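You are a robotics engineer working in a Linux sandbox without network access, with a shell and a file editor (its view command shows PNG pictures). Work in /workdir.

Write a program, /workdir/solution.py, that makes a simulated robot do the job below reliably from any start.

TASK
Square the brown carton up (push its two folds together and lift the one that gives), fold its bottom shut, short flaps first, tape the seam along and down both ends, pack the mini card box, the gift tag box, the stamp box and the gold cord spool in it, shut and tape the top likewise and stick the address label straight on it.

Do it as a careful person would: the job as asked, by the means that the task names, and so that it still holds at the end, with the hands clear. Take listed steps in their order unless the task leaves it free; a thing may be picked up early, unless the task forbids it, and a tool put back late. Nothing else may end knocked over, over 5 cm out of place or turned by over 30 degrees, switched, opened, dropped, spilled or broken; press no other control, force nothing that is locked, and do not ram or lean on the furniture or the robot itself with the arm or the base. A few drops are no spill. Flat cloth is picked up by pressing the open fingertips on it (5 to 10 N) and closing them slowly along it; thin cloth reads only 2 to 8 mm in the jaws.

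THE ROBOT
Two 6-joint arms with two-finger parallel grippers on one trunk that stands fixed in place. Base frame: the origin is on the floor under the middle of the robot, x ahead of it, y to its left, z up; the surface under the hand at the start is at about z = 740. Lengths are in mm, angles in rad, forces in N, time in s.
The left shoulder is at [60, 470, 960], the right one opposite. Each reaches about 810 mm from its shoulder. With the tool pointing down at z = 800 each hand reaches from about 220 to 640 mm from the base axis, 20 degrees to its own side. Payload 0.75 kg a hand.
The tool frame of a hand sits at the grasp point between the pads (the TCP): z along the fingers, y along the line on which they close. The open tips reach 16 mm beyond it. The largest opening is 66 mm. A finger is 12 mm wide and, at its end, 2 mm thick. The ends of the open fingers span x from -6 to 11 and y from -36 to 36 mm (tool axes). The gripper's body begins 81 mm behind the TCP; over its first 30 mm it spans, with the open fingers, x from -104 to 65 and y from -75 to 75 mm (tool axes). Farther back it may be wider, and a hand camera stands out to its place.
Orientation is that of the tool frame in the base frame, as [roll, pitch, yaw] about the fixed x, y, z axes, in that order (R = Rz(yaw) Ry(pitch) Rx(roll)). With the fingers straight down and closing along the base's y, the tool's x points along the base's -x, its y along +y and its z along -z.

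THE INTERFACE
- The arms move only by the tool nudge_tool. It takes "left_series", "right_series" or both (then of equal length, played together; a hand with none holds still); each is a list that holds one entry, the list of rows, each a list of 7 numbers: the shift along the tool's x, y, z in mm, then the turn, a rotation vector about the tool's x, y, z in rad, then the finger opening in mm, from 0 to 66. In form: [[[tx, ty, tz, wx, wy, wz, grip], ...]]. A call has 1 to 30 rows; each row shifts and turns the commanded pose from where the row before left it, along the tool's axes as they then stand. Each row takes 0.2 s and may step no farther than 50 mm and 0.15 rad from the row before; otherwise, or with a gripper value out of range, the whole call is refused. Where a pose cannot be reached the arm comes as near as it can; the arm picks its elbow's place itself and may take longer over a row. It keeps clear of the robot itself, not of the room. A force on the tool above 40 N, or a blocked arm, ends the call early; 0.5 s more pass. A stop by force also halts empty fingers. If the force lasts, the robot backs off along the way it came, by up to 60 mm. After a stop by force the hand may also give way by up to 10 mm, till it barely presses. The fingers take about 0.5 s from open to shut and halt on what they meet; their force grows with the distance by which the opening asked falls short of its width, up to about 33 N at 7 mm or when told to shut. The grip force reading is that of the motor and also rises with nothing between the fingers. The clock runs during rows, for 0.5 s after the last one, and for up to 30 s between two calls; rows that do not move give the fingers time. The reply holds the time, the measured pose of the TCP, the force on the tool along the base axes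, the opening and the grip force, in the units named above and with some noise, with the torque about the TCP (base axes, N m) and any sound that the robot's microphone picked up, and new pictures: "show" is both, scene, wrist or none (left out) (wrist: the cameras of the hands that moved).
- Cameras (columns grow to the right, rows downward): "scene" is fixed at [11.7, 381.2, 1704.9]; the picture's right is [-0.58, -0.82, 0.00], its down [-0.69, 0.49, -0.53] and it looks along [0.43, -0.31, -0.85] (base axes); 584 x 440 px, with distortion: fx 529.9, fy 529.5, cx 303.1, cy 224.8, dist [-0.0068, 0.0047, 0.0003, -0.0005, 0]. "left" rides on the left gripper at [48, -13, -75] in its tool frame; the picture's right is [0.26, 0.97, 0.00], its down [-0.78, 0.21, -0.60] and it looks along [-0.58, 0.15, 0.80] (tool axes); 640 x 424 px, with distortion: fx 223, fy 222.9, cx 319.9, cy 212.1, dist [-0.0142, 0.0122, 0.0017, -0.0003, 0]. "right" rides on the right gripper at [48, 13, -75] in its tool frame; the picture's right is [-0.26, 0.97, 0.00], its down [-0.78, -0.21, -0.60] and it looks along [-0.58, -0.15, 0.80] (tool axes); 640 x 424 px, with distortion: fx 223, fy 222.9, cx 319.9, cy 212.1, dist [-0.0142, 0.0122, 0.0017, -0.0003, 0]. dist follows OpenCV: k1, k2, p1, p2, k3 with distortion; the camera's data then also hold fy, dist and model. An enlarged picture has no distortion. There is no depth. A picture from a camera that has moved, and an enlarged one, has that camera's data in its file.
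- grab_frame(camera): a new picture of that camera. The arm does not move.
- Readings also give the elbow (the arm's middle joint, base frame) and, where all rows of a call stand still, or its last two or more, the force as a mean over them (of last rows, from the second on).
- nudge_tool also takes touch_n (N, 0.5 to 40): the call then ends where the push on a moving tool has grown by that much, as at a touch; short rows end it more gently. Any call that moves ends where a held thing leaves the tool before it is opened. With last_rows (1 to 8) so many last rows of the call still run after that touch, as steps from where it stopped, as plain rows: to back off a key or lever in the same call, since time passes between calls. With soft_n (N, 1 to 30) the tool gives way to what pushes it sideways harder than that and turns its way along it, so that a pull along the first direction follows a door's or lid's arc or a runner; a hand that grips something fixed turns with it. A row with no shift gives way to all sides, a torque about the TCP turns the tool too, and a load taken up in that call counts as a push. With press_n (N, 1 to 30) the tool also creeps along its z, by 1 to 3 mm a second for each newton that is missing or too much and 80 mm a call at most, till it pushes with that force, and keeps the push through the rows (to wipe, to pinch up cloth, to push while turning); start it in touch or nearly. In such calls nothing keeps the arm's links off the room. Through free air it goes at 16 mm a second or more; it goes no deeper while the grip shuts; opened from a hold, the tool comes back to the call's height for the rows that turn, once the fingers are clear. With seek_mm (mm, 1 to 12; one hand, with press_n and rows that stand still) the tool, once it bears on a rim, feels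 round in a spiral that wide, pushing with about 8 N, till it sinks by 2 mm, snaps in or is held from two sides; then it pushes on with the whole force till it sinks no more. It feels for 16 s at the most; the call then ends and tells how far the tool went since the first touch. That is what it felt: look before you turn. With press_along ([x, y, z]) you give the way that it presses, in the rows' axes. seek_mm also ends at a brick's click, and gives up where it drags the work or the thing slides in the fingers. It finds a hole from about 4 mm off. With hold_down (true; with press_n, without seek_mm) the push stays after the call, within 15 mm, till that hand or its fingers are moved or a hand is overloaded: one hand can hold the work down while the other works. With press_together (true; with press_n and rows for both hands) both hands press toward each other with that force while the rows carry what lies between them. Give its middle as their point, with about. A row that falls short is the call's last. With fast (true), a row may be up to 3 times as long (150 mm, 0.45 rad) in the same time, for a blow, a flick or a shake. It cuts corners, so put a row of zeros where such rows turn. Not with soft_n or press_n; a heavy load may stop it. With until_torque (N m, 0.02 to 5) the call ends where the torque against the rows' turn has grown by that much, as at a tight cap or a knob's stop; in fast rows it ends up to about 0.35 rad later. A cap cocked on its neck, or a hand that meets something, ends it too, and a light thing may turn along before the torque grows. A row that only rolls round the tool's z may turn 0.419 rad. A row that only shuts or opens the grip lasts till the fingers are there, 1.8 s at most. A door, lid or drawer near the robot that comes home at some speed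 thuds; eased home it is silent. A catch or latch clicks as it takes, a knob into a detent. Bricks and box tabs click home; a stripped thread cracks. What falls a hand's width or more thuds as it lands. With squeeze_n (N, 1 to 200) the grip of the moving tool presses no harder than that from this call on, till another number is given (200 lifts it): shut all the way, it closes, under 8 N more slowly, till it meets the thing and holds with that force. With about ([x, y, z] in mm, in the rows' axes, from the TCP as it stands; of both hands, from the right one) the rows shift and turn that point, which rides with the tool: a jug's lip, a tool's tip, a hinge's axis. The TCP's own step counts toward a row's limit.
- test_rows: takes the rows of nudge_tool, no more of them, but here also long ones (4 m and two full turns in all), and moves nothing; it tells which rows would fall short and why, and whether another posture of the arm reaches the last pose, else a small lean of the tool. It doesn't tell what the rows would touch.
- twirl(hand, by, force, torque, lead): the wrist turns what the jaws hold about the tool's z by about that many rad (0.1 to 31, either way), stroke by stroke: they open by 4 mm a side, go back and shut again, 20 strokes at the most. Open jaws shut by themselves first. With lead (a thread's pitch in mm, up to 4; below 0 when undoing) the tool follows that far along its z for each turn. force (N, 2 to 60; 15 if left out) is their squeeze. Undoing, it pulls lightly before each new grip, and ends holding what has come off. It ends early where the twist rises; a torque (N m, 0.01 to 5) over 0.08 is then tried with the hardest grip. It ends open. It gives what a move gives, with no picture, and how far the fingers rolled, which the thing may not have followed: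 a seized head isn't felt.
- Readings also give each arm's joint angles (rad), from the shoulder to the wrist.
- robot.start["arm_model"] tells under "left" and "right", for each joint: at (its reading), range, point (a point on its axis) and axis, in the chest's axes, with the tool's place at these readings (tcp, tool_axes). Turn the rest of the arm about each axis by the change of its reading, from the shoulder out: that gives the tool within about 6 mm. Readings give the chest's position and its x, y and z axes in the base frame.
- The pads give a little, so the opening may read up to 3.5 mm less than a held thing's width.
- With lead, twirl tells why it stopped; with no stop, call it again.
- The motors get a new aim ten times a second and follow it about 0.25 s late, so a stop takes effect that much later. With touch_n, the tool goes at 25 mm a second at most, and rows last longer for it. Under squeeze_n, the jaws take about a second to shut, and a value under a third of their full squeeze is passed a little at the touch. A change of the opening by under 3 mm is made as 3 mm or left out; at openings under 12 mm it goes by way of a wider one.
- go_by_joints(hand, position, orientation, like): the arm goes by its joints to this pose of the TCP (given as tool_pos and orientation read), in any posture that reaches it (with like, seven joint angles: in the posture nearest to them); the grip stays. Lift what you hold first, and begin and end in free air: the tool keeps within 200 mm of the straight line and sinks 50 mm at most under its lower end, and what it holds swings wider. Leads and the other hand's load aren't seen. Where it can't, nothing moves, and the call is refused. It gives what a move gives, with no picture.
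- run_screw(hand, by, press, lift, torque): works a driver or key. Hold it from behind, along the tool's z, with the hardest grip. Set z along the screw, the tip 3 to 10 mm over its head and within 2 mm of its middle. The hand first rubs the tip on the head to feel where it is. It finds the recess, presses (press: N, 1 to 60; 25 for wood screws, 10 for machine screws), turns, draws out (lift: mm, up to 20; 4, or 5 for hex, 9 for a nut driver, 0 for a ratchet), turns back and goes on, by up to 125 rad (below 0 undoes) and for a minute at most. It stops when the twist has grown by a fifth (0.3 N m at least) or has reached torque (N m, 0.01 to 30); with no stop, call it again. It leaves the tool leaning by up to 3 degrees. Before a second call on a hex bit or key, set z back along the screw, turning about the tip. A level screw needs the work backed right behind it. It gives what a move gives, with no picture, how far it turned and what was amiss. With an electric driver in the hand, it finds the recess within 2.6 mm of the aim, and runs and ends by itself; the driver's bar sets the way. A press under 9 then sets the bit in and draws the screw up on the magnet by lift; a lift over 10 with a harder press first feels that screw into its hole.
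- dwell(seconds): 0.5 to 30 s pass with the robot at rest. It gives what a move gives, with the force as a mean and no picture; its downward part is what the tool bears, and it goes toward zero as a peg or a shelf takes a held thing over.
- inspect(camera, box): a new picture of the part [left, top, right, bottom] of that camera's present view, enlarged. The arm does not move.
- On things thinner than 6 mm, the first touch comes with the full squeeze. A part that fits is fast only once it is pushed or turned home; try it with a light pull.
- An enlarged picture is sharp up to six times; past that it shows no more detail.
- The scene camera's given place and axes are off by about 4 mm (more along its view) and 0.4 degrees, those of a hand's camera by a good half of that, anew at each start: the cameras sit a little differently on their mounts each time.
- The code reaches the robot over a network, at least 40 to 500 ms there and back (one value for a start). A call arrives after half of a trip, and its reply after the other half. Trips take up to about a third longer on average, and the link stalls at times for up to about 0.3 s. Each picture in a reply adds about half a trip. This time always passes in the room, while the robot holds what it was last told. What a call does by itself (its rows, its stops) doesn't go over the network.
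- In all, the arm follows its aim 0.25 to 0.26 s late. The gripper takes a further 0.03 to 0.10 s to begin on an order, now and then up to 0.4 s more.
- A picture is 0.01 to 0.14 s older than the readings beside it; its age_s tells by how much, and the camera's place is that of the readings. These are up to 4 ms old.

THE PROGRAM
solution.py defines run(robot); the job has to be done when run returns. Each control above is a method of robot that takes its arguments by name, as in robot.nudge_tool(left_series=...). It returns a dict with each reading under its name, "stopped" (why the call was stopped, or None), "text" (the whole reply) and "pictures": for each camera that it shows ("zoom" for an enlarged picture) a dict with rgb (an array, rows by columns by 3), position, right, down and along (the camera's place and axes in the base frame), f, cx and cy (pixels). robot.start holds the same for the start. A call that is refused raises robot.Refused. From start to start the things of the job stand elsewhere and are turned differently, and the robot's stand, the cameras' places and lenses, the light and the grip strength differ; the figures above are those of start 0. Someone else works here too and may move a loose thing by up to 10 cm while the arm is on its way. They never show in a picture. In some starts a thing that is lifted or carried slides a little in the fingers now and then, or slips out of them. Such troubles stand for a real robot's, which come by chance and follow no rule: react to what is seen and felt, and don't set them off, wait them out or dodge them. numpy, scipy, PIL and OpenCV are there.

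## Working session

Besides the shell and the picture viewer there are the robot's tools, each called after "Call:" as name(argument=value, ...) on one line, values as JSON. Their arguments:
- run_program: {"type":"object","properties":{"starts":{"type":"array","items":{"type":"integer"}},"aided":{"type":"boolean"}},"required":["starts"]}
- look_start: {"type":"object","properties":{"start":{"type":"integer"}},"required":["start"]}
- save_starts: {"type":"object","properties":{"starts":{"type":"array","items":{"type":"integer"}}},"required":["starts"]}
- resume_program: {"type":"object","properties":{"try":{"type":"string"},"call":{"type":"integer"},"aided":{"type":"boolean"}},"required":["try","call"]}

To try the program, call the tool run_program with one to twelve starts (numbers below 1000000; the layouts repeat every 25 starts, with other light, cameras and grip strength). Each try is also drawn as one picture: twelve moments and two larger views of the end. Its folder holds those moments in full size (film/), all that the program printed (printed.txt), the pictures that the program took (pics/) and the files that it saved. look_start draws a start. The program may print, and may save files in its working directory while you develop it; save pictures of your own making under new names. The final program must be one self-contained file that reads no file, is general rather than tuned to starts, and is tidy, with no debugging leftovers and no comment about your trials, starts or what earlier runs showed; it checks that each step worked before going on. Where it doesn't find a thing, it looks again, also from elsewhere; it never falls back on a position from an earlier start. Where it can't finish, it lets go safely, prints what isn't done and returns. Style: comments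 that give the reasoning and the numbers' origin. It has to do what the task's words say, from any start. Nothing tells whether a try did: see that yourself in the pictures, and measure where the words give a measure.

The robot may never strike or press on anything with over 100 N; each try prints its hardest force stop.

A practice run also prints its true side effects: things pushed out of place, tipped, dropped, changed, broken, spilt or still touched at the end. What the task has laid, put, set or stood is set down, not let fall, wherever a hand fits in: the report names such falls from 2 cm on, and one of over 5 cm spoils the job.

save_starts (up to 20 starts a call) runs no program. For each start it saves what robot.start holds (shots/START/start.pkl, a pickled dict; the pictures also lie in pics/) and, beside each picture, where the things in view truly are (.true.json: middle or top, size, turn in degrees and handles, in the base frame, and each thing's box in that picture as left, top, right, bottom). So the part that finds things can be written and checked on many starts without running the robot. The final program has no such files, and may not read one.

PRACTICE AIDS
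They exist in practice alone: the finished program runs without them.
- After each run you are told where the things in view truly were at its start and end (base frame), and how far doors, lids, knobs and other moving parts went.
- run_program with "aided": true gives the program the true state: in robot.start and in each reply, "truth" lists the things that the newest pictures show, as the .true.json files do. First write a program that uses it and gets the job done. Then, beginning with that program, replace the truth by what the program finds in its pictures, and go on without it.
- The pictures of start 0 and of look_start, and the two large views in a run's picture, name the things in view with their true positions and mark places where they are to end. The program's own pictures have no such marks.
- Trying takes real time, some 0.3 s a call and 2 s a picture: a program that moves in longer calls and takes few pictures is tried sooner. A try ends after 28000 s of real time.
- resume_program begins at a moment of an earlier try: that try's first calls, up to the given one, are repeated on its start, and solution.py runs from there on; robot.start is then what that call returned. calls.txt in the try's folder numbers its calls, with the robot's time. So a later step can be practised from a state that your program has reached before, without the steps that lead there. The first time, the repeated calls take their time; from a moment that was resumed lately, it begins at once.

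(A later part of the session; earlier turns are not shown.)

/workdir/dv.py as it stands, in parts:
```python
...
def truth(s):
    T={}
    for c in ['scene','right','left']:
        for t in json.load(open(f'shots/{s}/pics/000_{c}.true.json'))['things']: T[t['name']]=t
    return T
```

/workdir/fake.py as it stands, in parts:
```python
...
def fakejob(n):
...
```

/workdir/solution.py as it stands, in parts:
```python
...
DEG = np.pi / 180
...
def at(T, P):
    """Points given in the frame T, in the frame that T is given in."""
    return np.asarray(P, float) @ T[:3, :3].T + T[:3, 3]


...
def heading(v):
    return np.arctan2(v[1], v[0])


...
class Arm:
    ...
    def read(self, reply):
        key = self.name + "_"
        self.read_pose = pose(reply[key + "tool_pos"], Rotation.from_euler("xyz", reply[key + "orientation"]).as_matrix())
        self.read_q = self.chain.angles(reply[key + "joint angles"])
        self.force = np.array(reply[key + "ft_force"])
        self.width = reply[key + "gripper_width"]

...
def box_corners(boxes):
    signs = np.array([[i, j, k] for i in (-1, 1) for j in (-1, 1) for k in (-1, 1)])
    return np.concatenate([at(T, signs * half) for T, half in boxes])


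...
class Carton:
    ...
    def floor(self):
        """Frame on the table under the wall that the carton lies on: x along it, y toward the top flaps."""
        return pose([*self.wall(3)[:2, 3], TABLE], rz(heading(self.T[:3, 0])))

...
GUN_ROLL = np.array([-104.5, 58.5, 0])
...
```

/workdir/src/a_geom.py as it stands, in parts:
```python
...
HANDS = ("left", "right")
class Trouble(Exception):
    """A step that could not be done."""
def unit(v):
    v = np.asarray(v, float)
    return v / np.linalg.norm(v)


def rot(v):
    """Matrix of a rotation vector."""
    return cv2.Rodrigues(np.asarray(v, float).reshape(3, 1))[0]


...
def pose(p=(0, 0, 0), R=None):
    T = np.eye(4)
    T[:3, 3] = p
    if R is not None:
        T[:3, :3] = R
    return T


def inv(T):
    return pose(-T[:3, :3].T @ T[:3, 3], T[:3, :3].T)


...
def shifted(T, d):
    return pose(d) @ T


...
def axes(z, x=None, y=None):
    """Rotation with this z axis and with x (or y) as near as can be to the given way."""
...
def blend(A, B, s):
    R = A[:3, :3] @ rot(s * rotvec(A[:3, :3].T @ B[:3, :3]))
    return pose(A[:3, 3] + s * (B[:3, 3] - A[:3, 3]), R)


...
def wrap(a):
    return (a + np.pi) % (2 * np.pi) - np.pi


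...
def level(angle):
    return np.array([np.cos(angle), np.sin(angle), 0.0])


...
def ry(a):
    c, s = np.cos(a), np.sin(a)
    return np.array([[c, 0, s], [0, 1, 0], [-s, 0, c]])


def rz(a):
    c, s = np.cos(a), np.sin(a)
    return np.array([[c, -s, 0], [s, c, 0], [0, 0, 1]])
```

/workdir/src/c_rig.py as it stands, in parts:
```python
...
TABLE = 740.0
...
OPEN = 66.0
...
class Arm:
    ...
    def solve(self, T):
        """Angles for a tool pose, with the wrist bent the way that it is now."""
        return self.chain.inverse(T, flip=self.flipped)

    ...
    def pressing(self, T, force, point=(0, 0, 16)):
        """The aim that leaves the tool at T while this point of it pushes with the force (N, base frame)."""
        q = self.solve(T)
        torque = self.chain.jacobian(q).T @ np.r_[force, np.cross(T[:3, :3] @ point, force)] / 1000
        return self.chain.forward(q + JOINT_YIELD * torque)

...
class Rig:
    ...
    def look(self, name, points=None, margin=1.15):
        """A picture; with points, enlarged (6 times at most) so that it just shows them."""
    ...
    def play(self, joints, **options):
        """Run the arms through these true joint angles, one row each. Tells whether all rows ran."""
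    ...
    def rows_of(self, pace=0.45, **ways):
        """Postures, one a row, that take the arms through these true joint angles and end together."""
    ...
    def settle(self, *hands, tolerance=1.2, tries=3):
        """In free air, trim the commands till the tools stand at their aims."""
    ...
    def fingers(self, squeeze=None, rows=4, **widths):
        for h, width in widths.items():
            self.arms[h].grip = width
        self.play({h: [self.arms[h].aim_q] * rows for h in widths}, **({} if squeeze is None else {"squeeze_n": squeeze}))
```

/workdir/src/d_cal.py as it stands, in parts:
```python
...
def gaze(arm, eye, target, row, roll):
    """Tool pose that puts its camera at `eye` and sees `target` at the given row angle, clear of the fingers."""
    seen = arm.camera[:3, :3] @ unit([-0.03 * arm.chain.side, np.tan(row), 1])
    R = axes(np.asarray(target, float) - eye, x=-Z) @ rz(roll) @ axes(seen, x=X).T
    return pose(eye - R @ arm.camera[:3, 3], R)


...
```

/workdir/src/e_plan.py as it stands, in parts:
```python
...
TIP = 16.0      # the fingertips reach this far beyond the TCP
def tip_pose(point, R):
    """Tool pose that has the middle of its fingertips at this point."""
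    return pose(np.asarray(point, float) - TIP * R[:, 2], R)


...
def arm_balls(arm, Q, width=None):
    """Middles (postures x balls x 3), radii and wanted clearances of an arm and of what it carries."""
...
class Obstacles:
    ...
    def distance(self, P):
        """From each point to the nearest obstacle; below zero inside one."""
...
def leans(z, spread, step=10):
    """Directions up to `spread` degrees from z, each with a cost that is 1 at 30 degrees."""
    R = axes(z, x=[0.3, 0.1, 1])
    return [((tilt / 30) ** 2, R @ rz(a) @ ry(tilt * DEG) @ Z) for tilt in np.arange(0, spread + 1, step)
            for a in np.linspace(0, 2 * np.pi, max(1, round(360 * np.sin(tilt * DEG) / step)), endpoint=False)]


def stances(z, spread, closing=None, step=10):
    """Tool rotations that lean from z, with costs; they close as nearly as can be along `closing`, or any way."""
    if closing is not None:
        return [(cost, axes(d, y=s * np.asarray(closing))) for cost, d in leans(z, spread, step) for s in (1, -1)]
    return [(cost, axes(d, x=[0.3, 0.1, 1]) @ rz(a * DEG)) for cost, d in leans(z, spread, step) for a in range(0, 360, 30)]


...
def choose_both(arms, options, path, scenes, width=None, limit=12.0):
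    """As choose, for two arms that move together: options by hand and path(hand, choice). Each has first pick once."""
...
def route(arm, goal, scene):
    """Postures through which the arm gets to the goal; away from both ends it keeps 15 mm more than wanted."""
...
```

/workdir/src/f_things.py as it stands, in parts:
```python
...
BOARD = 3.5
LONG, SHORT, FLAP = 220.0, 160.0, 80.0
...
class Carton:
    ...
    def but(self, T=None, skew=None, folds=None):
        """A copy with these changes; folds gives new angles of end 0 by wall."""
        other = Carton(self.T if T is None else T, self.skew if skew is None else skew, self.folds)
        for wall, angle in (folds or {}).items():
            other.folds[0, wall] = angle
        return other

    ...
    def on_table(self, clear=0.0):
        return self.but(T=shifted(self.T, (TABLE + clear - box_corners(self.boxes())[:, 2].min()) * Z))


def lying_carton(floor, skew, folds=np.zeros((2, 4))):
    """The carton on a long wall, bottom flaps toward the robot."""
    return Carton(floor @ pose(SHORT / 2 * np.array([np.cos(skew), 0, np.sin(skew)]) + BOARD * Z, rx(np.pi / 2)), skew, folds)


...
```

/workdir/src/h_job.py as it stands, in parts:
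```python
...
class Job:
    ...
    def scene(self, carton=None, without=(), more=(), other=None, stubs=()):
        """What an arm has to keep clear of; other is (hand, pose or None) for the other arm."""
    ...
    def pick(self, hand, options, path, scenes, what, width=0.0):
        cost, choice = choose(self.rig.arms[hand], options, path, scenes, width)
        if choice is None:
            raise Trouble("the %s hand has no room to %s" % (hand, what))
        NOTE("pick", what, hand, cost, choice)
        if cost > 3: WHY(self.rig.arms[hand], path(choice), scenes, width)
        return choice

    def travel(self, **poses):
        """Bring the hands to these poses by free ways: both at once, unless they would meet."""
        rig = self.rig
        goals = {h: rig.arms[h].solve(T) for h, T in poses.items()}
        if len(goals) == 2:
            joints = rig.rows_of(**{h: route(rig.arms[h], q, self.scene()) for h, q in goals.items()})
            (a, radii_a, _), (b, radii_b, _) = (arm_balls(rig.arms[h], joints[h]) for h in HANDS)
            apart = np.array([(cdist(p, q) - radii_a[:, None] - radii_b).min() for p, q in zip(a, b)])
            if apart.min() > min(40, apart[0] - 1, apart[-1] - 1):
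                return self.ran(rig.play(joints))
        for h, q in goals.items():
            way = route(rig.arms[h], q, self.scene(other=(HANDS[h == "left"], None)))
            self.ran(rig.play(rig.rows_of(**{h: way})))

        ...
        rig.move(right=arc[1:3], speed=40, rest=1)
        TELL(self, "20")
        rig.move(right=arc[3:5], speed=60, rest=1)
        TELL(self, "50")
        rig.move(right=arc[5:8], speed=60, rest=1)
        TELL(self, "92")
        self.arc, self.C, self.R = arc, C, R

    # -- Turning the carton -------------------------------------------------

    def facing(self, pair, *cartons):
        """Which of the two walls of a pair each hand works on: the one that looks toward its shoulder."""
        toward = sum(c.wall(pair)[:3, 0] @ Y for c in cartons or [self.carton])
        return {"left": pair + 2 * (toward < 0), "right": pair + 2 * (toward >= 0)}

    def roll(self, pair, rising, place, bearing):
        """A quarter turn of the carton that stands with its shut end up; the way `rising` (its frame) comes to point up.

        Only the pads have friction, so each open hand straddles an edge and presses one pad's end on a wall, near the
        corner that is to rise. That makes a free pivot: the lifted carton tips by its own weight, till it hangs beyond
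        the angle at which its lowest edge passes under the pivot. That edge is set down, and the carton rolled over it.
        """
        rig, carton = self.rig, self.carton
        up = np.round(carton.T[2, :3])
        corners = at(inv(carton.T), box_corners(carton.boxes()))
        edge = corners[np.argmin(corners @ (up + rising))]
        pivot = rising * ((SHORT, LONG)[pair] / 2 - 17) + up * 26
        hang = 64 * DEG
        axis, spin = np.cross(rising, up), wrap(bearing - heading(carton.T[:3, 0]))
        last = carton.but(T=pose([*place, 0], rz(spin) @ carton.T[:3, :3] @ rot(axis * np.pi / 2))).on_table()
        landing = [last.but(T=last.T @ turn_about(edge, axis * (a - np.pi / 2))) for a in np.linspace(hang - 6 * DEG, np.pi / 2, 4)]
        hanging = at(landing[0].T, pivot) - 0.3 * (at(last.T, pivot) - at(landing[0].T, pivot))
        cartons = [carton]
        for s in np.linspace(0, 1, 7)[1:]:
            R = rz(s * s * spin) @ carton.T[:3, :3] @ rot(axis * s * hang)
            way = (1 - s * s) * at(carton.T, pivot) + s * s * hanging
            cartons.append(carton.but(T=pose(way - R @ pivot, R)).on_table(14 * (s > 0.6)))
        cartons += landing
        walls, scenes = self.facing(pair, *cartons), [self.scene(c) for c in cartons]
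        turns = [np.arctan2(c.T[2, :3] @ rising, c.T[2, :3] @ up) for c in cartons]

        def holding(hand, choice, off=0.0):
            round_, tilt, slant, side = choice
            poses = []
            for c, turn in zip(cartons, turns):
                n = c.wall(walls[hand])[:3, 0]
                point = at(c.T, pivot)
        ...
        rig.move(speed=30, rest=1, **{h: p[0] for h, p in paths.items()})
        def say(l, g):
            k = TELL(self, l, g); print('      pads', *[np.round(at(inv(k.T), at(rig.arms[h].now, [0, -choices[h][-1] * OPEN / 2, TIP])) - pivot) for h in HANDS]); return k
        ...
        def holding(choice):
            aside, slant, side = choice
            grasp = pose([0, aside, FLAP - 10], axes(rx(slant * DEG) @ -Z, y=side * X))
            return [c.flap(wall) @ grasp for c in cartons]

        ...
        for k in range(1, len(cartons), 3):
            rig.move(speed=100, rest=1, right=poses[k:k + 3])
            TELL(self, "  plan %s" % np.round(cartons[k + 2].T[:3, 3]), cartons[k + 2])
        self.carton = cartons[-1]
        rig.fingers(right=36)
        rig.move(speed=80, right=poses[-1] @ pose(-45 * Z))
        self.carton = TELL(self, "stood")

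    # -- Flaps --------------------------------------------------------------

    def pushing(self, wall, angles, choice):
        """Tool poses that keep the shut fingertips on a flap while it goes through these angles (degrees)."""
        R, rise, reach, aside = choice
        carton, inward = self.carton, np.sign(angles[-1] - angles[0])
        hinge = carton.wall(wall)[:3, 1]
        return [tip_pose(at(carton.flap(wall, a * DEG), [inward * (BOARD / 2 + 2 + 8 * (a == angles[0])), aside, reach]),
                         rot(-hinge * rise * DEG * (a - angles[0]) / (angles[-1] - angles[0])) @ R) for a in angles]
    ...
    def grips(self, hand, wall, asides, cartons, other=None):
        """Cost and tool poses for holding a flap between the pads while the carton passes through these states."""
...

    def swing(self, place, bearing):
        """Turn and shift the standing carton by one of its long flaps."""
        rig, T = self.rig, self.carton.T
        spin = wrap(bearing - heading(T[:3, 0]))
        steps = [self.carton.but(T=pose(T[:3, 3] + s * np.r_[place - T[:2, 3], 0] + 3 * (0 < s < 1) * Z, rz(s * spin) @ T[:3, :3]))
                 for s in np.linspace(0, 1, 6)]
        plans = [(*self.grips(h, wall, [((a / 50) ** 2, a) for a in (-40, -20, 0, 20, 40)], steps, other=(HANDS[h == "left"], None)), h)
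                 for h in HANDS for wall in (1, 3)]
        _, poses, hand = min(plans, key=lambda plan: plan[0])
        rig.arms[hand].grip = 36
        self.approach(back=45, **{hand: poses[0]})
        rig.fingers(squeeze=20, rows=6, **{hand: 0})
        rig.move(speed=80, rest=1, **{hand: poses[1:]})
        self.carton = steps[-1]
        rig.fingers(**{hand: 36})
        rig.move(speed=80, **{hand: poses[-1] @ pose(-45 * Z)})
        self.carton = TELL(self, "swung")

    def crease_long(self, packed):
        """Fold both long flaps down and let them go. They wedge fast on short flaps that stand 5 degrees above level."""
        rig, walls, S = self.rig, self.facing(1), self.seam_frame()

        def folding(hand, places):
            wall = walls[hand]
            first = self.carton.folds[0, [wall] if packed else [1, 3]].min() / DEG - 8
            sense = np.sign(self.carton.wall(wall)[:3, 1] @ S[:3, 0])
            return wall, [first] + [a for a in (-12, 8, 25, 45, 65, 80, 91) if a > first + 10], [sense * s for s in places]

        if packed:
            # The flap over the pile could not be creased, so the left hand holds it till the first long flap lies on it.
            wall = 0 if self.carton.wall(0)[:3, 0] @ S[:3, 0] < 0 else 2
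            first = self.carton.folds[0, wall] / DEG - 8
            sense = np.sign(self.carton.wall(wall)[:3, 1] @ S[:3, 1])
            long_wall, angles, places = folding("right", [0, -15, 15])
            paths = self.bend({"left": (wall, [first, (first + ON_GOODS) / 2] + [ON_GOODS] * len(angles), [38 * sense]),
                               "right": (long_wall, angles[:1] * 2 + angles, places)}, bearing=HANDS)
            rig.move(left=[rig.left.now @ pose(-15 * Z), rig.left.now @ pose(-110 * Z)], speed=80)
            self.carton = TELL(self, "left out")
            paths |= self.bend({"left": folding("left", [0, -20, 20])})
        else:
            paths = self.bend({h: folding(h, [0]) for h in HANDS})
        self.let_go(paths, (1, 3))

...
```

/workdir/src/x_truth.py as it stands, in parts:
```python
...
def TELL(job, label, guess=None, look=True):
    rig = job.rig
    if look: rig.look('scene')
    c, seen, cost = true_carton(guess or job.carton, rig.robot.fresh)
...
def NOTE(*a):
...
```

View /workdir/start0/pics/000_scene.png

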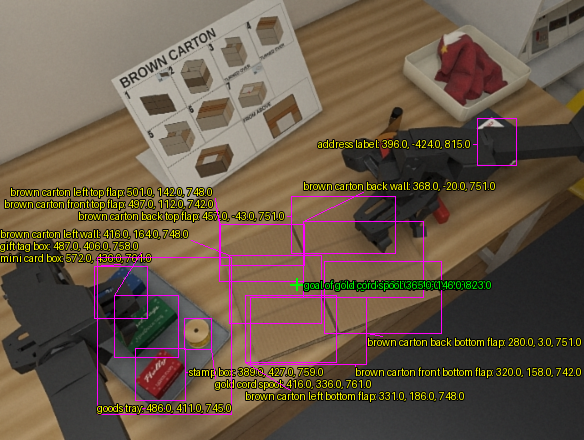

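```bash
cd /workdir && sed -n '/^def run/,$p' runs/027_start10/solution.py; cat runs/027_start10/printed.txt | cut -c1-200; echo ------; sed -n '/^def run/,$p' runs/032_start10/solution.py;  cat runs/032_start10/printed.txt | cut -c1-200; echo -----; sed -n '/^def run/,$p' runs/036_start10/solution.py;  cat runs/036_start10/printed.txt | cut -c1-170
```

```text
def run(robot):
    job=restore(robot,'026_start10','open'); rig=job.rig
    job.carton=TELL(job,'start'); C=job.carton.floor(); way=C[:3,:3]
    def P(skew,r=138):
        e=np.interp(skew,[20,65,92,116,150],[45,33,30,35,55])*DEG
        z=way@(np.cos(e)*level(np.pi-10*DEG)-np.sin(e)*Z)
        point=[110,-20,-1]+ry(-skew*DEG)@[r,0,-BOARD]
        return tip_pose(at(C,point),axes(z,y=Z))@pose([0,33,0])
    cur=[50]
    def to(a,label=None):
        n=int(abs(a-cur[0])/10)+1
        rig.move(right=[P(s) for s in np.linspace(cur[0],a,n+1)[1:]],speed=110,rest=2); cur[0]=a
        if label: job.carton=TELL(job,label)
    to(138); rig.call('dwell',seconds=4); to(65,'after138 4s')
    to(138); rig.call('dwell',seconds=20); TELL(job,'held'); to(65,'after138 20s')
    rig.call('dwell',seconds=15); job.carton=TELL(job,'later')
    checkpoint(job,'open')
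    c=job.carton
    rig.right.grip=0
    def F(a,r=60):
        e=25*DEG; b=np.interp(a,[0,90,135],[25,65,80])*DEG
        return tip(at(c.flap(0,a*DEG),[BOARD/2,15,r]),way@(np.cos(e)*level(np.pi-b)-np.sin(e)*Z),y=Z)
    job.approach(right=F(-12)); cur=[-12]
    def fl(a,label=None):
        n=int(abs(a-cur[0])/15)+1
        rig.move(right=[F(s) for s in np.linspace(cur[0],a,n+1)[1:]],speed=80,rest=2); cur[0]=a
        if label: TELL(job,label)
    fl(45,'f45'); fl(90,'f90'); fl(20,'back'); fl(115,'f115'); fl(135,'f135'); fl(40,'back')
    fl(135); rig.call('dwell',seconds=8); fl(40,'back held')
    rig.look('scene',box_corners(c.boxes()))
    checkpoint(job,'flap')
start [64] K[504 34 822] hd -88 up[0 57 0] skew 81 F0[0,0,-1,0] F1[0,0,?,?] |l d[6 -5 13] w0 |r d[3 1 1] w66
after138 4s [68] K[504 50 824] hd -87 up[0 57 0] skew 91 F0[0,0,-1,0] F1[0,0,?,0] |l d[7 -4 13] w0 |r d[2 -1 1] w66
held [71] K[502 106 800] hd -87 up[0 57 0] skew 135 F0[0,0,-1,0] F1[0,0,?,0] |l d[8 -4 13] w0 |r d[3 -2 8] w66
after138 20s [73] K[505 54 823] hd -87 up[0 57 0] skew 93 F0[0,0,-1,0] F1[0,0,?,0] |l d[8 -4 13] w0 |r d[1 0 0] w66
later [75] K[505 54 823] hd -87 up[0 57 0] skew 93 F0[0,0,-1,0] F1[0,0,?,0] |l d[8 -4 13] w0 |r d[1 0 0] w66
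== checkpoint open at call 75, t=179.5
   [call 78] right hand out of reach, approached as far as the arm can: row 4 (row 4: joint 4 at its end (1 is at the shoulder); short by 15.0 mm and 0.14 rad)
f45 [79] K[504 78 819] hd -87 up[0 57 0] skew 111 F0[2,0,-1,0] F1[0,0,?,0] |l d[8 -4 13] w0 |r d[-5 -16 4] w0
   [call 80] right hand out of reach, approached as far as the arm can: row 1 (row 1: joint 4 at its end (1 is at the shoulder); short by 10.0 mm and 0.087 rad)
f90 [81] K[504 79 818] hd -87 up[0 57 0] skew 111 F0[2,0,-1,0] F1[0,0,?,0] |l d[8 -4 13] w0 |r d[-42 -40 5] w0
back [83] K[505 54 823] hd -87 up[0 57 0] skew 93 F0[2,0,-1,0] F1[0,0,?,0] |l d[8 -4 13] w0 |r d[-12 -52 12] w0
   [call 84] right hand out of reach, approached as far as the arm can: row 6 (row 6: joint 4 at its end (1 is at the shoulder); short by 6.0 mm and 0.052 rad)
f115 [85] K[504 77 819] hd -87 up[0 57 0] skew 110 F0[2,0,-1,0] F1[0,0,?,0] |l d[8 -4 13] w0 |r d[-59 -40 6] w0
   [call 86] right hand out of reach, approached as far as the arm can: row 1 (row 1: joint 4 at its end (1 is at the shoulder); short by 6.0 mm and 0.052 rad)
f135 [87] K[504 77 819] hd -87 up[0 57 0] skew 110 F0[2,0,-1,0] F1[0,0,?,0] |l d[8 -4 13] w0 |r d[-75 -30 5] w0
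back [89] K[505 54 823] hd -87 up[0 57 0] skew 93 F0[2,0,-1,0] F1[0,0,?,0] |l d[8 -4 13] w0 |r d[-43 -72 13] w0
back held [93] K[524 60 824] hd -82 up[0 57 0] skew 93 F0[2,0,-1,-1] F1[0,0,?,1] |l d[8 -3 10] w0 |r d[-41 -72 13] w0
== checkpoint flap at call 94, t=207.6
------
def run(robot):
    job=restore(robot,'027_start10','open'); rig=job.rig
    job.things['stand']=[box(np.eye(4), [-300, -640, 0], [180, 640, 840])]
    L=rig.left.now
    rig.move(left=[shifted(L,[-3,0,3]),shifted(L,[-60,0,60])],right=rig.right.aim@pose(-40*Z),speed=60)
    job.carton=TELL(job,'free')
    job.park('left')
    job.stand_up(np.array([440,0]),-90*DEG)
    checkpoint(job,'up')
    A=[-10,15,30,50,70,90,105,120]
    P=job.plan_fold(0,A)
    rig.left.grip=rig.right.grip=0
    job.approach(**{h:p[0] for h,p in P.items()})
    for k in range(1,len(A)):
        rig.move(speed=50,rest=2,**{h:p[k] for h,p in P.items()}); TELL(job,'a%d'%A[k])
    rig.call('dwell',seconds=4); TELL(job,'held')
    rig.move(speed=80,rest=2,**{h:p[-1]@pose(-90*Z) for h,p in P.items()}); job.carton=TELL(job,'off')
    rig.look('scene',box_corners(job.carton.boxes()))
    checkpoint(job,'short')
free [77] K[505 54 823] hd -87 up[0 57 0] skew 93 F0[0,0,-1,0] F1[0,0,?,?] |l d[-1 0 0] w0 |r d[0 1 2] w66
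   pick take the carton by a flap right 3.39 (-60,30,-1)
gripped [84] K[505 54 824] hd -87 up[0 57 0] skew 92 F0[0,0,-1,0] F1[0,0,?,0] |l d[0 0 3] w0 |r d[1 -2 -1] w3
 plan [483 36 878] [86] K[485 41 876] hd -89 up[1 51 27] skew 88 F0[0,-1,-1,0] F1[0,0,?,0] |l d[0 0 3] w0 |r d[-1 0 -3] w3
 plan [462 18 895] [88] K[471 27 894] hd -90 up[0 33 47] skew 86 F0[0,-2,-1,0] F1[0,0,?,1] |l d[0 0 3] w0 |r d[2 -1 3] w3
 plan [440 0 871] [90] K[442 16 873] hd -92 up[0 1 57] skew 81 F0[0,0,-1,0] F1[0,0,0,2] |l d[0 0 3] w0 |r d[1 -1 5] w3
stood [93] K[445 16 871] hd -92 up[0 0 57] skew 81 F0[0,0,-1,0] F1[0,0,0,1] |l d[0 0 3] w0 |r d[-2 1 -2] w36
== checkpoint up at call 93, t=214.1
   pick fold a flap left 1.28 (z[-0.11 -0.59 -0.8 ] y[-0.78  0.55 -0.3 ],20,62,0)
   pick fold a flap right 1.36 (z[ 0.37  0.55 -0.75] y[0.59 0.49 0.65],20,62,0)
a15 [97] K[449 15 871] hd -74 up[0 0 57] skew 64 F0[6,-1,6,-1] F1[0,?,0,1] |l d[2 3 3] w0 |r d[3 -2 2] w0
a30 [99] K[441 17 871] hd -55 up[0 0 57] skew 48 F0[5,-2,5,-2] F1[0,0,?,1] |l d[3 3 2] w0 |r d[3 -1 1] w0
a50 [101] K[435 18 871] hd -45 up[0 0 57] skew 34 F0[3,-1,2,-2] F1[0,0,?,1] |l d[4 2 3] w0 |r d[3 -2 2] w0
a70 [103] K[440 15 871] hd -41 up[0 0 57] skew 26 F0[2,0,2,0] F1[0,0,?,0] |l d[4 1 7] w0 |r d[3 -3 3] w0
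a90 [105] K[442 14 871] hd -39 up[0 0 57] skew 22 F0[1,0,1,0] F1[0,0,?,0] |l d[5 2 6] w0 |r d[5 -3 4] w0
a105 [107] K[444 16 871] hd -38 up[0 0 57] skew 21 F0[0,1,1,0] F1[0,0,?,-2] |l d[6 1 7] w0 |r d[7 1 14] w0
a120 [109] K[444 16 871] hd -38 up[0 0 57] skew 21 F0[-1,2,1,0] F1[0,0,?,-2] |l d[6 -3 22] w0 |r d[8 6 29] w0
held [111] K[444 16 871] hd -38 up[0 0 57] skew 21 F0[-1,2,1,0] F1[0,0,?,-2] |l d[5 -4 22] w0 |r d[8 6 29] w0
off [113] K[444 26 880] hd -36 up[-5 5 57] skew 45 F0[-1,2,1,0] F1[0,0,?,2] |l d[1 -1 -1] w0 |r d[-1 0 -3] w0
== checkpoint short at call 114, t=241.0
-----
def run(robot):
    job=restore(robot,'032_start10','up'); rig=job.rig
    job.swing(np.array([400,0]),-90*DEG)
    job.fold_short('left',1,[-10,15,35,60,90,110,125,140])
    checkpoint(job,'s1')
    assert job.carton.folds[0,2]>0.7 or 'FakeRig' in globals()
    job.fold_short('right',1,[-10,15,35,60,90,110,125,140])
    rig.look('scene',box_corners(job.carton.boxes()))
    checkpoint(job,'short')
    assert job.carton.folds[0,0]>0.7 or 'FakeRig' in globals()
    job.park()
    job.swing(np.array([425,0]),-35*DEG)
    checkpoint(job,'swung')
    A=[-10,8,15,25,40,60,80,90]
    P=job.plan_fold(1,A)
    rig.left.grip=rig.right.grip=0
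    job.approach(**{h:p[0] for h,p in P.items()})
    for k in range(1,len(A)):
        rig.move(speed=50,rest=2,**{h:p[k] for h,p in P.items()}); TELL(job,'a%d'%A[k])
    rig.call('dwell',seconds=4); job.carton=TELL(job,'held')
    rig.look('scene',box_corners(job.carton.boxes()))
    checkpoint(job,'long')
   grip left 1 1.70 (20,-50,-1)
   grip left 3 0.23 (0,10,-1)
   grip right 1 1.63 (-20,50,1)
   grip right 3 0.40 (0,-20,1)
swung [100] K[398 1 871] hd -91 up[0 0 57] skew 81 F0[0,0,-1,0] F1[?,0,?,1] |l d[0 0 1] w36 |r d[-1 0 -2] w36
   grip right 1 0.25 (-80,20,-1)
   pick fold a short flap left 1.42 (25,0,-30,40)
a15 [106] K[395 1 872] hd -92 up[0 0 57] skew 82 F0[0,0,10,0] F1[0,?,0,?] |l d[7 6 1] w0 |r d[0 -4 -6] w3
   miss [5. 4. 0.] [-1. -0. -5.]
a35 [108] K[396 1 872] hd -92 up[0 0 57] skew 82 F0[0,0,25,-1] F1[0,?,0,?] |l d[11 9 6] w0 |r d[1 -5 -6] w3
   miss [9. 7. 4.] [ 0. -1. -5.]
a60 [110] K[393 -1 871] hd -91 up[0 0 57] skew 82 F0[0,0,42,-4] F1[?,-1,0,?] |l d[17 9 16] w0 |r d[0 -4 -5] w3
   miss [15.  8. 11.] [-0. -1. -5.]
a90 [112] K[390 -4 871] hd -91 up[0 0 57] skew 84 F0[0,-1,66,-8] F1[?,-3,0,?] |l d[21 4 29] w0 |r d[-2 -1 -5] w3
   miss [19.  6. 22.] [-2. -1. -5.]
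a110 [114] K[385 -9 871] hd -90 up[0 0 57] skew 88 F0[0,-1,103,-1] F1[?,-4,0,?] |l d[10 -2 18] w0 |r d[-5 3 -4] w3
   miss [ 9.  3. 10.] [-4.  0. -5.]
a125 [116] K[387 -8 871] hd -90 up[0 0 57] skew 87 F0[0,-1,128,-1] F1[?,-2,0,?] |l d[-3 -6 9] w0 |r d[-5 5 -4] w3
   miss [-3.  0.  1.] [-4.  1. -5.]
a140 [118] K[387 -8 871] hd -90 up[0 0 57] skew 87 F0[0,0,148,-1] F1[?,-2,0,?] |l d[-2 -5 6] w0 |r d[-5 7 -3] w3
   miss [-2.  2. -1.] [-3.  1. -5.]
creased [120] K[387 -8 871] hd -90 up[0 0 57] skew 87 F0[0,0,149,-1] F1[?,-2,0,?] |l d[-2 -5 6] w0 |r d[-5 7 -3] w3
off [124] K[391 -6 871] hd -91 up[0 0 57] skew 88 F0[0,0,89,-1] F1[?,?,0,0] |l d[1 -2 2] w0 |r d[0 2 -3] w36
== checkpoint s1 at call 124, t=258.6
   grip left 1 0.57 (80,-30,1)
   pick fold a short flap right 2.89 (25,10,210,40)
a15 [130] K[388 -6 872] hd -92 up[0 0 57] skew 88 F0[11,0,89,-1] F1[0,?,0,?] |l d[2 3 -3] w2 |r d[4 -6 -1] w0
   miss [ 3. -4. -1.] [ 0. -1. -2.]
a35 [132] K[389 -5 871] hd -91 up[0 0 57] skew 88 F0[28,0,89,-1] F1[0,?,0,?] |l d[3 3 -3] w2 |r d[8 -7 3] w0
   miss [ 7. -5.  1.] [ 1. -0. -2.]
a60 [134] K[385 -5 871] hd -92 up[0 0 57] skew 89 F0[52,0,89,-1] F1[0,-2,?,?] |l d[0 3 -3] w2 |r d[11 -9 7] w0
   miss [ 9. -8.  2.] [-1.  0. -2.]
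a90 [136] K[384 -4 871] hd -93 up[0 0 57] skew 90 F0[89,0,89,-1] F1[0,-2,?,?] |l d[-2 1 -1] w2 |r d[10 -5 9] w0
   miss [ 7. -7.  1.] [-2.  1. -1.]
a110 [138] K[383 -5 871] hd -93 up[0 0 57] skew 90 F0[114,0,89,-1] F1[0,-2,?,?] |l d[-3 -1 -1] w2 |r d[5 -1 10] w0
   miss [ 4. -6.  1.] [-2.  1. -2.]
a125 [140] K[383 -4 871] hd -93 up[0 0 57] skew 90 F0[132,0,89,-1] F1[0,-2,?,?] |l d[-4 -2 0] w2 |r d[-1 5 6] w0
   miss [-3. -2. -2.] [-2.  2. -1.]
a140 [142] K[384 -4 871] hd -93 up[0 0 57] skew 90 F0[143,0,89,-1] F1[0,-1,?,?] |l d[-5 -4 1] w2 |r d[0 8 10] w0
   miss [-1.  1.  3.] [-2.  2. -1.]
creased [144] K[384 -4 871] hd -93 up[0 0 57] skew 90 F0[143,0,89,-1] F1[0,-1,?,?] |l d[-5 -4 1] w2 |r d[0 8 10] w0
off [148] K[386 -8 871] hd -93 up[0 0 57] skew 91 F0[85,0,88,-1] F1[0,?,?,1] |l d[0 0 -2] w36 |r d[2 -2 -2] w0
== checkpoint short at call 149, t=291.5
   grip left 1 1.35 (0,-40,1)
   grip left 3 0.94 (0,30,-1)
   grip right 1 12.00 None
   grip right 3 0.40 (0,-10,1)
swung [157] K[429 -7 871] hd -36 up[0 0 57] skew 88 F0[85,0,88,-1] F1[0,?,?,1] |l d[-3 0 0] w36 |r d[1 0 2] w36
== checkpoint swung at call 157, t=309.5
   pick fold a flap left 0.44 (z[-0.14 -0.64 -0.76] y[ 0.67  0.51 -0.55],0,62,0)
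   pick fold a flap right 0.35 (z[ 0.35  0.48 -0.8 ] y[-0.64 -0.5  -0.58],0,62,0)
a8 [161] K[431 -5 871] hd -37 up[0 0 57] skew 88 F0[85,5,88,7] F1[?,0,?,1] |l d[9 9 -1] w0 |r d[0 -1 1] w0
a15 [163] K[434 -3 871] hd -37 up[0 0 57] skew 88 F0[85,10,88,16] F1[?,1,?,0] |l d[17 17 2] w0 |r d[0 -1 1] w0
a25 [165] K[434 -3 871] hd -38 up[0 0 57] skew 88 F0[85,14,88,26] F1[?,1,?,0] |l d[23 21 3] w0 |r d[1 -1 3] w0
a40 [167] K[431 -7 871] hd -38 up[0 0 57] skew 89 F0[86,19,88,43] F1[?,-1,?,4] |l d[28 25 6] w0 |r d[1 -1 3] w0
a60 [169] K[430 -9 871] hd -38 up[0 0 57] skew 89 F0[88,39,89,64] F1[?,-1,?,5] |l d[27 22 11] w0 |r d[1 -2 3] w0
a80 [171] K[429 -10 871] hd -38 up[0 0 57] skew 89 F0[89,68,89,82] F1[?,-2,?,5] |l d[21 15 15] w0 |r d[2 1 7] w0
a90 [173] K[429 -9 871] hd -38 up[0 0 57] skew 89 F0[90,86,90,90] F1[?,-2,?,5] |l d[19 11 14] w0 |r d[3 2 10] w0
held [175] K[429 -9 871] hd -38 up[0 0 57] skew 89 F0[90,87,90,90] F1[?,-2,?,5] |l d[18 10 13] w0 |r d[3 2 10] w0
== checkpoint long at call 176, t=331.0
```

```bash
cd /workdir && for r in 049 050 052; do sed -n '/^def run/,$p' runs/${r}_start10/solution.py; done; cat > t1.py <<'E'
exec(open('/workdir/fake.py').read())
for n in range(25):
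    job=fakejob(n)
    if job is None: continue
    C=job.carton.floor(); s='%2d C %s %4.0f'%(n,np.round(C[:2,3]),heading(C[:3,0])/DEG)
    if 'tray' in job.things:
        P=box_corners(job.things['tray']); s+=' tray x %3.0f..%3.0f y>%3.0f (at x %3.0f)'%(P[:,0].min(),P[:,0].max(),P[:,1].min(),P[P[:,1].argmin(),0])
    P=box_corners(job.things['gun']); s+=' gun y<%4.0f x %3.0f'%(P[:,1].max(),at(job.G,GUN_ROLL)[0])+(' ' if 'yaw' in job.truth['red tape gun'] and 'size' in job.truth['red tape gun'] else '?')
    print(s)
E
python3 t1.py
```

```text
def run(robot):
    job=restore(robot,'045_start10','taped'); rig=job.rig; L,R=rig.left,rig.right
    job.carton=job.carton.upended()
    near=-np.sign(job.carton.T[0,1])*Y
    job.roll(0,near,np.array([505,-10]),-90*DEG)
    checkpoint(job,'lying')
    job.park('left')
    job.stand_up(np.array([430,0]),-90*DEG)
    job.park()
    job.carton=TELL(job,'parked')
    checkpoint(job,'open2')
def run(robot):
    job=restore(robot,'049_start10','open2'); rig=job.rig; L,R=rig.left,rig.right
    true_things(job,rig.robot.truth)
    job.swing(np.array([395,55]),-90*DEG)
    job.crease(1,[10,0,-15,-30,-45])
    job.park('right')
    checkpoint(job,'flared')
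    for n in GOODS: job.pack(n)
    job.park('left'); rig.look('scene',box_corners(job.carton.boxes()))
    checkpoint(job,'packed')
def run(robot):
    job=restore(robot,'050_start10','flared'); rig=job.rig; L,R=rig.left,rig.right
    true_things(job,rig.robot.truth)
    job.park('right')
    for n in GOODS: job.pack(n)
    checkpoint(job,'packed')
    job.crease_top()
    checkpoint(job,'short2')
    job.park()
    job.swing(np.array([420,-20]),-35*DEG)
    checkpoint(job,'swung2')
    job.shut_long(True)
    checkpoint(job,'held2')
 0 C [409. 135.] -105 tray x 330..642 y>282 (at x 382) gun y<-166 x 462?
 1 C [378. 127.]  -97 tray x 290..584 y>270 (at x 557) gun y<-174 x 430?
 2 C [469. -43.]  -76 gun y<-312 x 488 
 3 C [493.  77.]  -98 tray x 369..663 y>231 (at x 636) gun y<-224 x 546?
 4 C [364. 157.]  -82 tray x 250..546 y>316 (at x 280) gun y<-144 x 416?
 5 C [475.  57.]  -97 tray x 313..615 y>192 (at x 350) gun y<-244 x 528?
 6 C [470. 208.]  -80 tray x 361..647 y>351 (at x 630) gun y< -92 x 522?
 7 C [488. 144.]  -83 tray x 350..658 y>285 (at x 396) gun y<-156 x 540?
 8 C [434. 131.] -108 tray x 280..574 y>268 (at x 547) gun y<-170 x 486?
 9 C [444.  69.]  -78 tray x 305..585 y>261 (at x 315) gun y<-232 x 496?
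10 C [498.  40.]  -90 tray x 363..633 y>200 (at x 363) gun y<-260 x 550?
11 C [485.  12.]  -89 tray x 376..652 y>178 (at x 382) gun y<-288 x 538?
12 C [423.  40.] -105 tray x 337..629 y>176 (at x 361) gun y<-260 x 476?
13 C [424. 158.]  -76 tray x 299..605 y>320 (at x 562) gun y<-107 x 502 
14 C [469. -40.]  -74 tray x 333..621 y>136 (at x 601) gun y<-340 x 522?
15 C [449. 155.]  -87 tray x 293..619 y>320 (at x 538) gun y<-117 x 470 
16 C [458.  50.] -104 tray x 365..657 y>187 (at x 633) gun y<-250 x 510?
17 C [487. 180.]  -89 tray x 371..685 y>318 (at x 629) gun y<-132 x 527 
18 C [448. 137.]  -86 tray x 298..610 y>266 (at x 558) gun y<-164 x 500?
19 C [466. 109.]  -95 tray x 355..659 y>281 (at x 619) gun y<-170 x 515 
20 C [432.  30.]  -90 tray x 277..553 y>182 (at x 283) gun y<-270 x 484?
21 C [399.  60.]  -84 tray x 252..528 y>223 (at x 522) gun y<-240 x 452?
22 C [499. 164.] -103 tray x 360..634 y>315 (at x 630) gun y<-136 x 552?
23 C [478. 129.]  -94 tray x 352..646 y>285 (at x 619) gun y<-153 x 531 
```

```bash
cd /workdir && cp -r src src_056 && python3 - <<'E'
s=open('src/h_job.py').read()
def cut(a,b):
    i=s.index(a); j=s.index(b,i); return i,j
def swap(a,b,new):
    global s
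    i,j=cut(a,b); s=s[:i]+new+s[j:]

swap('    def travel(self','    # -- Turning the carton','''    def travel(self, rest=0, **poses):
        """Bring the hands to these poses by free ways: both at once, unless they would meet."""
        rig = self.rig
        goals = {h: rig.arms[h].solve(T) for h, T in poses.items()}
        if len(goals) == 2:
            joints = rig.rows_of(rest, **{h: route(rig.arms[h], q, self.scene()) for h, q in goals.items()})
            (a, radii_a, _), (b, radii_b, _) = (arm_balls(rig.arms[h], joints[h]) for h in HANDS)
            apart = np.array([(cdist(p, q) - radii_a[:, None] - radii_b).min() for p, q in zip(a, b)])
            if apart.min() > min(40, apart[0] - 1, apart[-1] - 1):
                return self.ran(rig.play(joints))
        for h, q in goals.items():
            way = route(rig.arms[h], q, self.scene(other=(HANDS[h == "left"], None)))
            self.ran(rig.play(rig.rows_of(rest, **{h: way})))

    def ran(self, through):
        if not through:
            raise Trouble("an arm met something that it should not have")

    def move(self, **how):
        self.ran(self.rig.move(**how))

    def approach(self, back=50.0, speed=100.0, **poses):
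        """Travel to just behind these poses, make sure that the carton is still there, then go in along the fingers."""
        self.travel(rest=1, **{h: T @ pose(-back * Z) for h, T in poses.items()})
        self.confirm()
        self.move(speed=speed, rest=1, **poses)

    def spot(self, wanted, cartons):
        """The place near the wanted one where cartons(place), the states on the way there, keep clear of the other things."""
        others = self.scene(without=("table", "stand", "carton"))
        places = [np.array(wanted) + (x, y) for x in (-20, 0, 20) for y in range(-60, 81, 10)]
        return min(places, key=lambda place: np.linalg.norm((place - wanted) / [25, 40]) + max(
            0.0, 22 - min(others.distance(c.outline()).min() for c in cartons(place))) / 3)

    # -- Looking ------------------------------------------------------------

    def vantage(self, hand, target, bearing, elevation=46, distance=410):
        """Tool pose whose camera sees the target from about this bearing and elevation (degrees), beside the fingers."""
        arm = self.rig.arms[hand]

        def viewing(choice):
            b, e, roll = np.array(choice) * DEG
            return [gaze(arm, target + distance * (np.cos(e) * level(b) + np.sin(e) * Z), target, -25 * DEG, roll)]

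        options = [((b / 25) ** 2 + (e / 12) ** 2 + (roll / 50) ** 2, (bearing + b, elevation + e, roll))
                   for b in range(-40, 41, 10) for e in (-10, 0, 10) for roll in range(-60, 61, 20)]
        return viewing(self.pick(hand, options, viewing, self.scene(), "look", OPEN))[0]

    def shots(self, cameras, points):
        return [self.rig.look(name, points) for name in cameras]

    def see_carton(self):
        """Both hands go up and out to their sides and look at the carton from there."""
        middle = self.carton.middle()
        self.travel(rest=2, **{h: self.vantage(h, middle, 112 * arm.chain.side) for h, arm in self.rig.arms.items()})
        self.carton = SEE_CARTON(self, "carton", self.shots(HANDS + ("scene",), self.carton.outline()), self.carton)

    def confirm(self):
        seen = SEE_CARTON(self, "confirm", self.shots(HANDS, self.carton.outline()), self.carton)
        if np.linalg.norm(seen.outline() - self.carton.outline(), axis=1).max() > 12:
            raise Trouble("the carton has moved")

    def survey(self):
        rig = self.rig
        self.travel(rest=2, **{h: self.vantage(h, np.array([450, 170 * arm.chain.side, TABLE]), 135 * arm.chain.side, 65, 480)
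                               for h, arm in rig.arms.items()})
        SEE_ALL(self, self.shots(HANDS + ("scene",), None))

    # -- Squaring -----------------------------------------------------------

    def make_room(self):
        """Slide the flat carton to where the left hand can come at its near edge and the right one under its fold."""
        rig, C = self.rig, self.carton.floor()
        outline = at(inv(C), self.carton.outline())
        tray, gun = (Obstacles(self.things[name]) for name in ("tray", "gun"))

        def rate(F):
            # Opened beyond square, the left wall leans out over the tray; beside the gun a finger has to fit in.
            room = np.array([[thing.distance(at(blend(C, F, s), outline)).min() for thing in (tray, gun)] for s in (0, 0.3, 0.6, 1)])
            return (((F[0, 3] - 495) / 30) ** 2 + ((F[1, 3] - 60) / 200) ** 2 + ((heading(F[:3, 0]) / DEG + 90) / 14) ** 2
                    + (np.maximum([25, 45] - room[-1], 0) ** 2 / [100, 400]).sum() + np.maximum(np.minimum(room[0], 12) - room, 0).sum())

        goal = min((pose([x, C[1, 3] + y, TABLE], rz(a * DEG)) for x in (465, 480, 495, 510) for y in range(-60, 61, 8)
                    for a in range(-102, -77, 4)), key=rate)
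        NOTE("room", np.round(C[:2, 3]), heading(C[:3, 0]) / DEG, rate(C), "->", np.round(goal[:2, 3]), heading(goal[:3, 0]) / DEG, rate(goal))
        if rate(C) < rate(goal) + 0.5:
            return
        frames = [blend(C, goal, s) for s in np.linspace(0, 1, 4)]
        cartons = [lying_carton(F, self.carton.skew) for F in frames]
        scenes = [self.scene(c) for c in cartons]

        def touching(hand, R, up=0.0):
            return [tip_pose(at(F, [-50 if hand == "left" else 170, -65, 3 * BOARD + up]), R) for F in frames]

        # The pads grip only if the fingers lean about the line on which they close.
        options = [(cost, axes(z, y=side * np.cross(z, Z) + 1e-3 * Y)) for cost, z in leans(-Z, 30) for side in (1, -1)]
        _, choices = choose_both(rig.arms, dict.fromkeys(HANDS, options), lambda h, R: touching(h, R, 3), scenes, 0.0)
        if choices is None:
            raise Trouble("the hands have no room to slide the carton")
        NOTE("slide", _, *choices.items())
        rig.left.grip = rig.right.grip = 0
        self.approach(back=40, **{h: touching(h, R, 10)[0] for h, R in choices.items()})
        paths = {h: [rig.arms[h].pressing(T, -8 * Z + 2.5 * k * unit(poses[-1][:3, 3] - poses[0][:3, 3] + 1e-3)) for T, k in zip(poses, (0, 1, 1, 1))]
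                 for h, R in choices.items() for poses in [touching(h, R)]}
        self.move(speed=40, rest=1, **{h: p[0] for h, p in paths.items()})
        self.move(speed=60, rest=1, **{h: p[1:] for h, p in paths.items()})
        self.carton = cartons[-1]
        self.move(speed=80, **{h: touching(h, R, 50)[-1] for h, R in choices.items()})
        self.see_carton()

    def square_up(self):
        """Push the right fold toward the left one and up. The left hand holds the lower layer, which else lifts along."""
        rig, C = self.rig, self.carton.floor()
        way = C[:3, :3]
        # Skew, distance of the fingertip from the fold that stays down, elevation of the fingers (degrees, mm, degrees).
        # The walls spring back by a third, so they are pushed on to 138 degrees.
        sweep = np.array([[0, 148, 55], [10, 147, 53], [20, 146, 50], [35, 143, 44], [50, 140, 38], [65, 138, 33], [80, 138, 30],
                          [92, 138, 30], [104, 138, 32], [116, 138, 35], [127, 138, 41], [138, 138, 48]], float)
        scenes = [self.scene(lying_carton(C, max(2, skew) * DEG)) for skew in sweep[:, 0]]

        def pin(R, y=-128.5, z=BOARD + 1.5):
            return tip_pose(at(C, [35, y, z]), R)

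        def lifting(choice, preload=True):
            place, steep, bearing, side = choice
            poses = []
            for skew, r, elevation in sweep:
                elevation = (elevation + steep * max(0, 1 - skew / 50)) * DEG
                z = way @ (np.cos(elevation) * level(np.pi - bearing * DEG) - np.sin(elevation) * Z)
                r = r if preload else max(r, 166 - skew / 8)
                point = [LONG / 2, place, -1 if preload else 3] + ry(-skew * DEG) @ [r, 0, -BOARD * np.sin(skew * DEG)]
                poses.append(tip_pose(at(C, point), axes(z, y=side * Z)) @ pose([0, side * OPEN / 2, 0]))
            return poses

        options = stances(way @ [0, 1, -1], 30, closing=Z, step=5)
        R = self.pick("left", options, lambda R: [pin(R)] * len(scenes), scenes, "hold the carton down")
        options = [((abs(place + 35) / 60) ** 2 + (steep / 20) ** 2 + (bearing / 40) ** 2, (place, steep, bearing, side))
                   for place in (-72, -55, -35, 0, 35, 70) for steep in (0, 7, 14, 20) for bearing in range(-20, 51, 10) for side in (1, -1)]
        choice = self.pick("right", options, lambda c: lifting(c, False), scenes, "lift the fold", OPEN)
        arc = lifting(choice)
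        outside = shifted(arc[0], way @ [22, 0, 8])
        rig.left.grip, rig.right.grip = 0, OPEN
        self.travel(rest=1, left=pin(R, -160, 45), right=shifted(outside, 70 * Z))
        self.confirm()
        self.move(left=pin(R, -148, 10), right=outside, speed=80)
        # The lowest flap juts out 4 mm from under the others. The tip feels for the table, then slides in over that ledge.
        self.move(left=pin(R, -148, -6), speed=25, rest=2)
        floor = at(rig.left.now, TIP * Z)[2] - TABLE
        self.move(left=[pin(R, -148, floor + 4.5), pin(R, -139, floor + 4.5)], speed=20, rest=2)
        error = at(rig.left.now, TIP * Z)[2] - TABLE - floor - 4.5
        NOTE("floor", floor, error)
        self.move(left=pin(R, -123, floor + 4.5 - error), speed=20, rest=1)
        self.move(left=pin(R, -122, floor - 11), speed=20, rest=1)
        NOTE("down", at(inv(C), at(rig.left.now, TIP * Z)) - floor * Z)
        self.move(right=[shifted(outside, -9 * Z), arc[0]], speed=25, rest=1)
        self.move(right=arc[1:3], speed=40, rest=1)
        TELL(self, "20", lying_carton(C, 20 * DEG))
        self.move(right=arc[3:], speed=80, rest=20)
        TELL(self, "138", lying_carton(C, 138 * DEG))
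        self.move(right=arc[-2:4:-1], speed=100)
        self.carton = lying_carton(C, 90 * DEG)
        here = rig.left.now
        self.move(left=[shifted(here, way @ [0, -3, 3]), shifted(here, way @ [0, -40, 50])], right=arc[5] @ pose(-30 * Z), speed=60)
        self.see_carton()

''')

swap('        def say(l, g):','    # -- Flaps','''        self.move(speed=80, rest=1, **{h: p[1:] for h, p in paths.items()})
        self.carton = last
        away = {h: holding(h, c, 10)[-1] for h, c in choices.items()}
        self.move(speed=60, **{h: [T, T @ pose(-40 * Z)] for h, T in away.items()})
        self.see_carton()

    def steer(self, cartons, walls):
        """Take the carton by the flap of one of these walls, with the hand that is best placed, through these states."""
        rig = self.rig
        asides = [((a / 50) ** 2, a) for a in range(-60, 61, 20)]
        plans = [(*self.grips(h, wall, asides, cartons, other=(HANDS[h == "left"], None)), h) for h in HANDS for wall in walls]
        _, poses, hand = min(plans, key=lambda plan: plan[0])
        if poses is None:
            raise Trouble("the hands have no room to take the carton by a flap")
        rig.arms[hand].grip = 36
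        self.approach(back=45, **{hand: poses[0]})
        rig.settle(hand, tries=1)
        rig.fingers(squeeze=18, rows=6, **{hand: 0})
        self.move(speed=90, rest=1, **{hand: poses[1:]})
        self.carton = cartons[-1]
        rig.fingers(**{hand: 36})
        self.move(speed=80, **{hand: poses[-1] @ pose(-45 * Z)})
        self.see_carton()

    def stand_up(self):
        """Raise the lying carton by its upper flap, so that this end comes on top; the other end slides on the table."""
        carton = self.carton
        axis, spin = unit(np.cross(carton.T[:3, 2], Z)), wrap(2 * heading(carton.T[:3, 0]) - np.pi) / -2

        def raising(place):
            return [carton.but(T=pose(carton.T[:3, 3] + s * np.r_[place - carton.T[:2, 3], 0],
                                      rz(s * spin) @ rot(axis * s * np.pi / 2) @ carton.T[:3, :3])).on_table() for s in np.linspace(0, 1, 10)]

        # Dragged sideways, the open tube would shear.
        self.steer(raising(self.spot((435, carton.T[1, 3]), lambda place: raising(place)[3::3])), [1 if carton.T[2, 1] > 0 else 3])

    def swing(self, wanted, bearing):
        """Turn and shift the standing carton by one of its long flaps, till its length lies along the bearing (degrees)."""
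        T = self.carton.T
        spin = wrap(2 * (bearing * DEG - heading(T[:3, 0]))) / 2

        def swinging(place):
            return [self.carton.but(T=pose(T[:3, 3] + s * np.r_[place - T[:2, 3], 0] + 3 * (0 < s < 1) * Z, rz(s * spin) @ T[:3, :3]))
                    for s in np.linspace(0, 1, 6)]

        place = self.spot(wanted, lambda place: swinging(place)[1::2])
        NOTE("swing", place)
        if np.linalg.norm(place - T[:2, 3]) > 18 or abs(spin) > 6 * DEG:
            self.steer(swinging(place), (1, 3))

''')
swap('    def swing(self, place, bearing)','    def crease_long','')
s=s.replace('''    def roll(self, pair, rising, place, bearing):
        """A quarter turn of the carton that stands with its shut end up; the way `rising` (its frame) comes to point up.
''','''    def roll(self):
        """Lay the carton that stands with its shut end up on its far side, so that the open end looks toward the robot.
''')
s=s.replace('''        rig, carton = self.rig, self.carton
        up = np.round(carton.T[2, :3])
''','''        rig, carton = self.rig, self.carton
        up, rising = -Z, -np.sign(carton.T[0, 1]) * Y
''').replace("pivot = rising * ((SHORT, LONG)[pair] / 2 - 17) + up * 26","pivot = rising * (SHORT / 2 - 17) + up * 26")
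s=s.replace('''        axis, spin = np.cross(rising, up), wrap(bearing - heading(carton.T[:3, 0]))
        last = carton.but(T=pose([*place, 0], rz(spin) @ carton.T[:3, :3] @ rot(axis * np.pi / 2))).on_table()
''','''        axis, spin = np.cross(rising, up), wrap(2 * heading(carton.T[:3, 0]) - np.pi) / -2

        def lying(place):
            return [carton.but(T=pose([*place, 0], rz(spin) @ carton.T[:3, :3] @ rot(axis * np.pi / 2))).on_table()]

        last, = lying(self.spot((505, -10), lying))
''').replace("self.facing(pair, *cartons)","self.facing(0, *cartons)")
open('src/h_job.py','w').write(s)
E
grep -n "rig.move\|TELL" src/h_job.py | wc -l
```

```text
55
```

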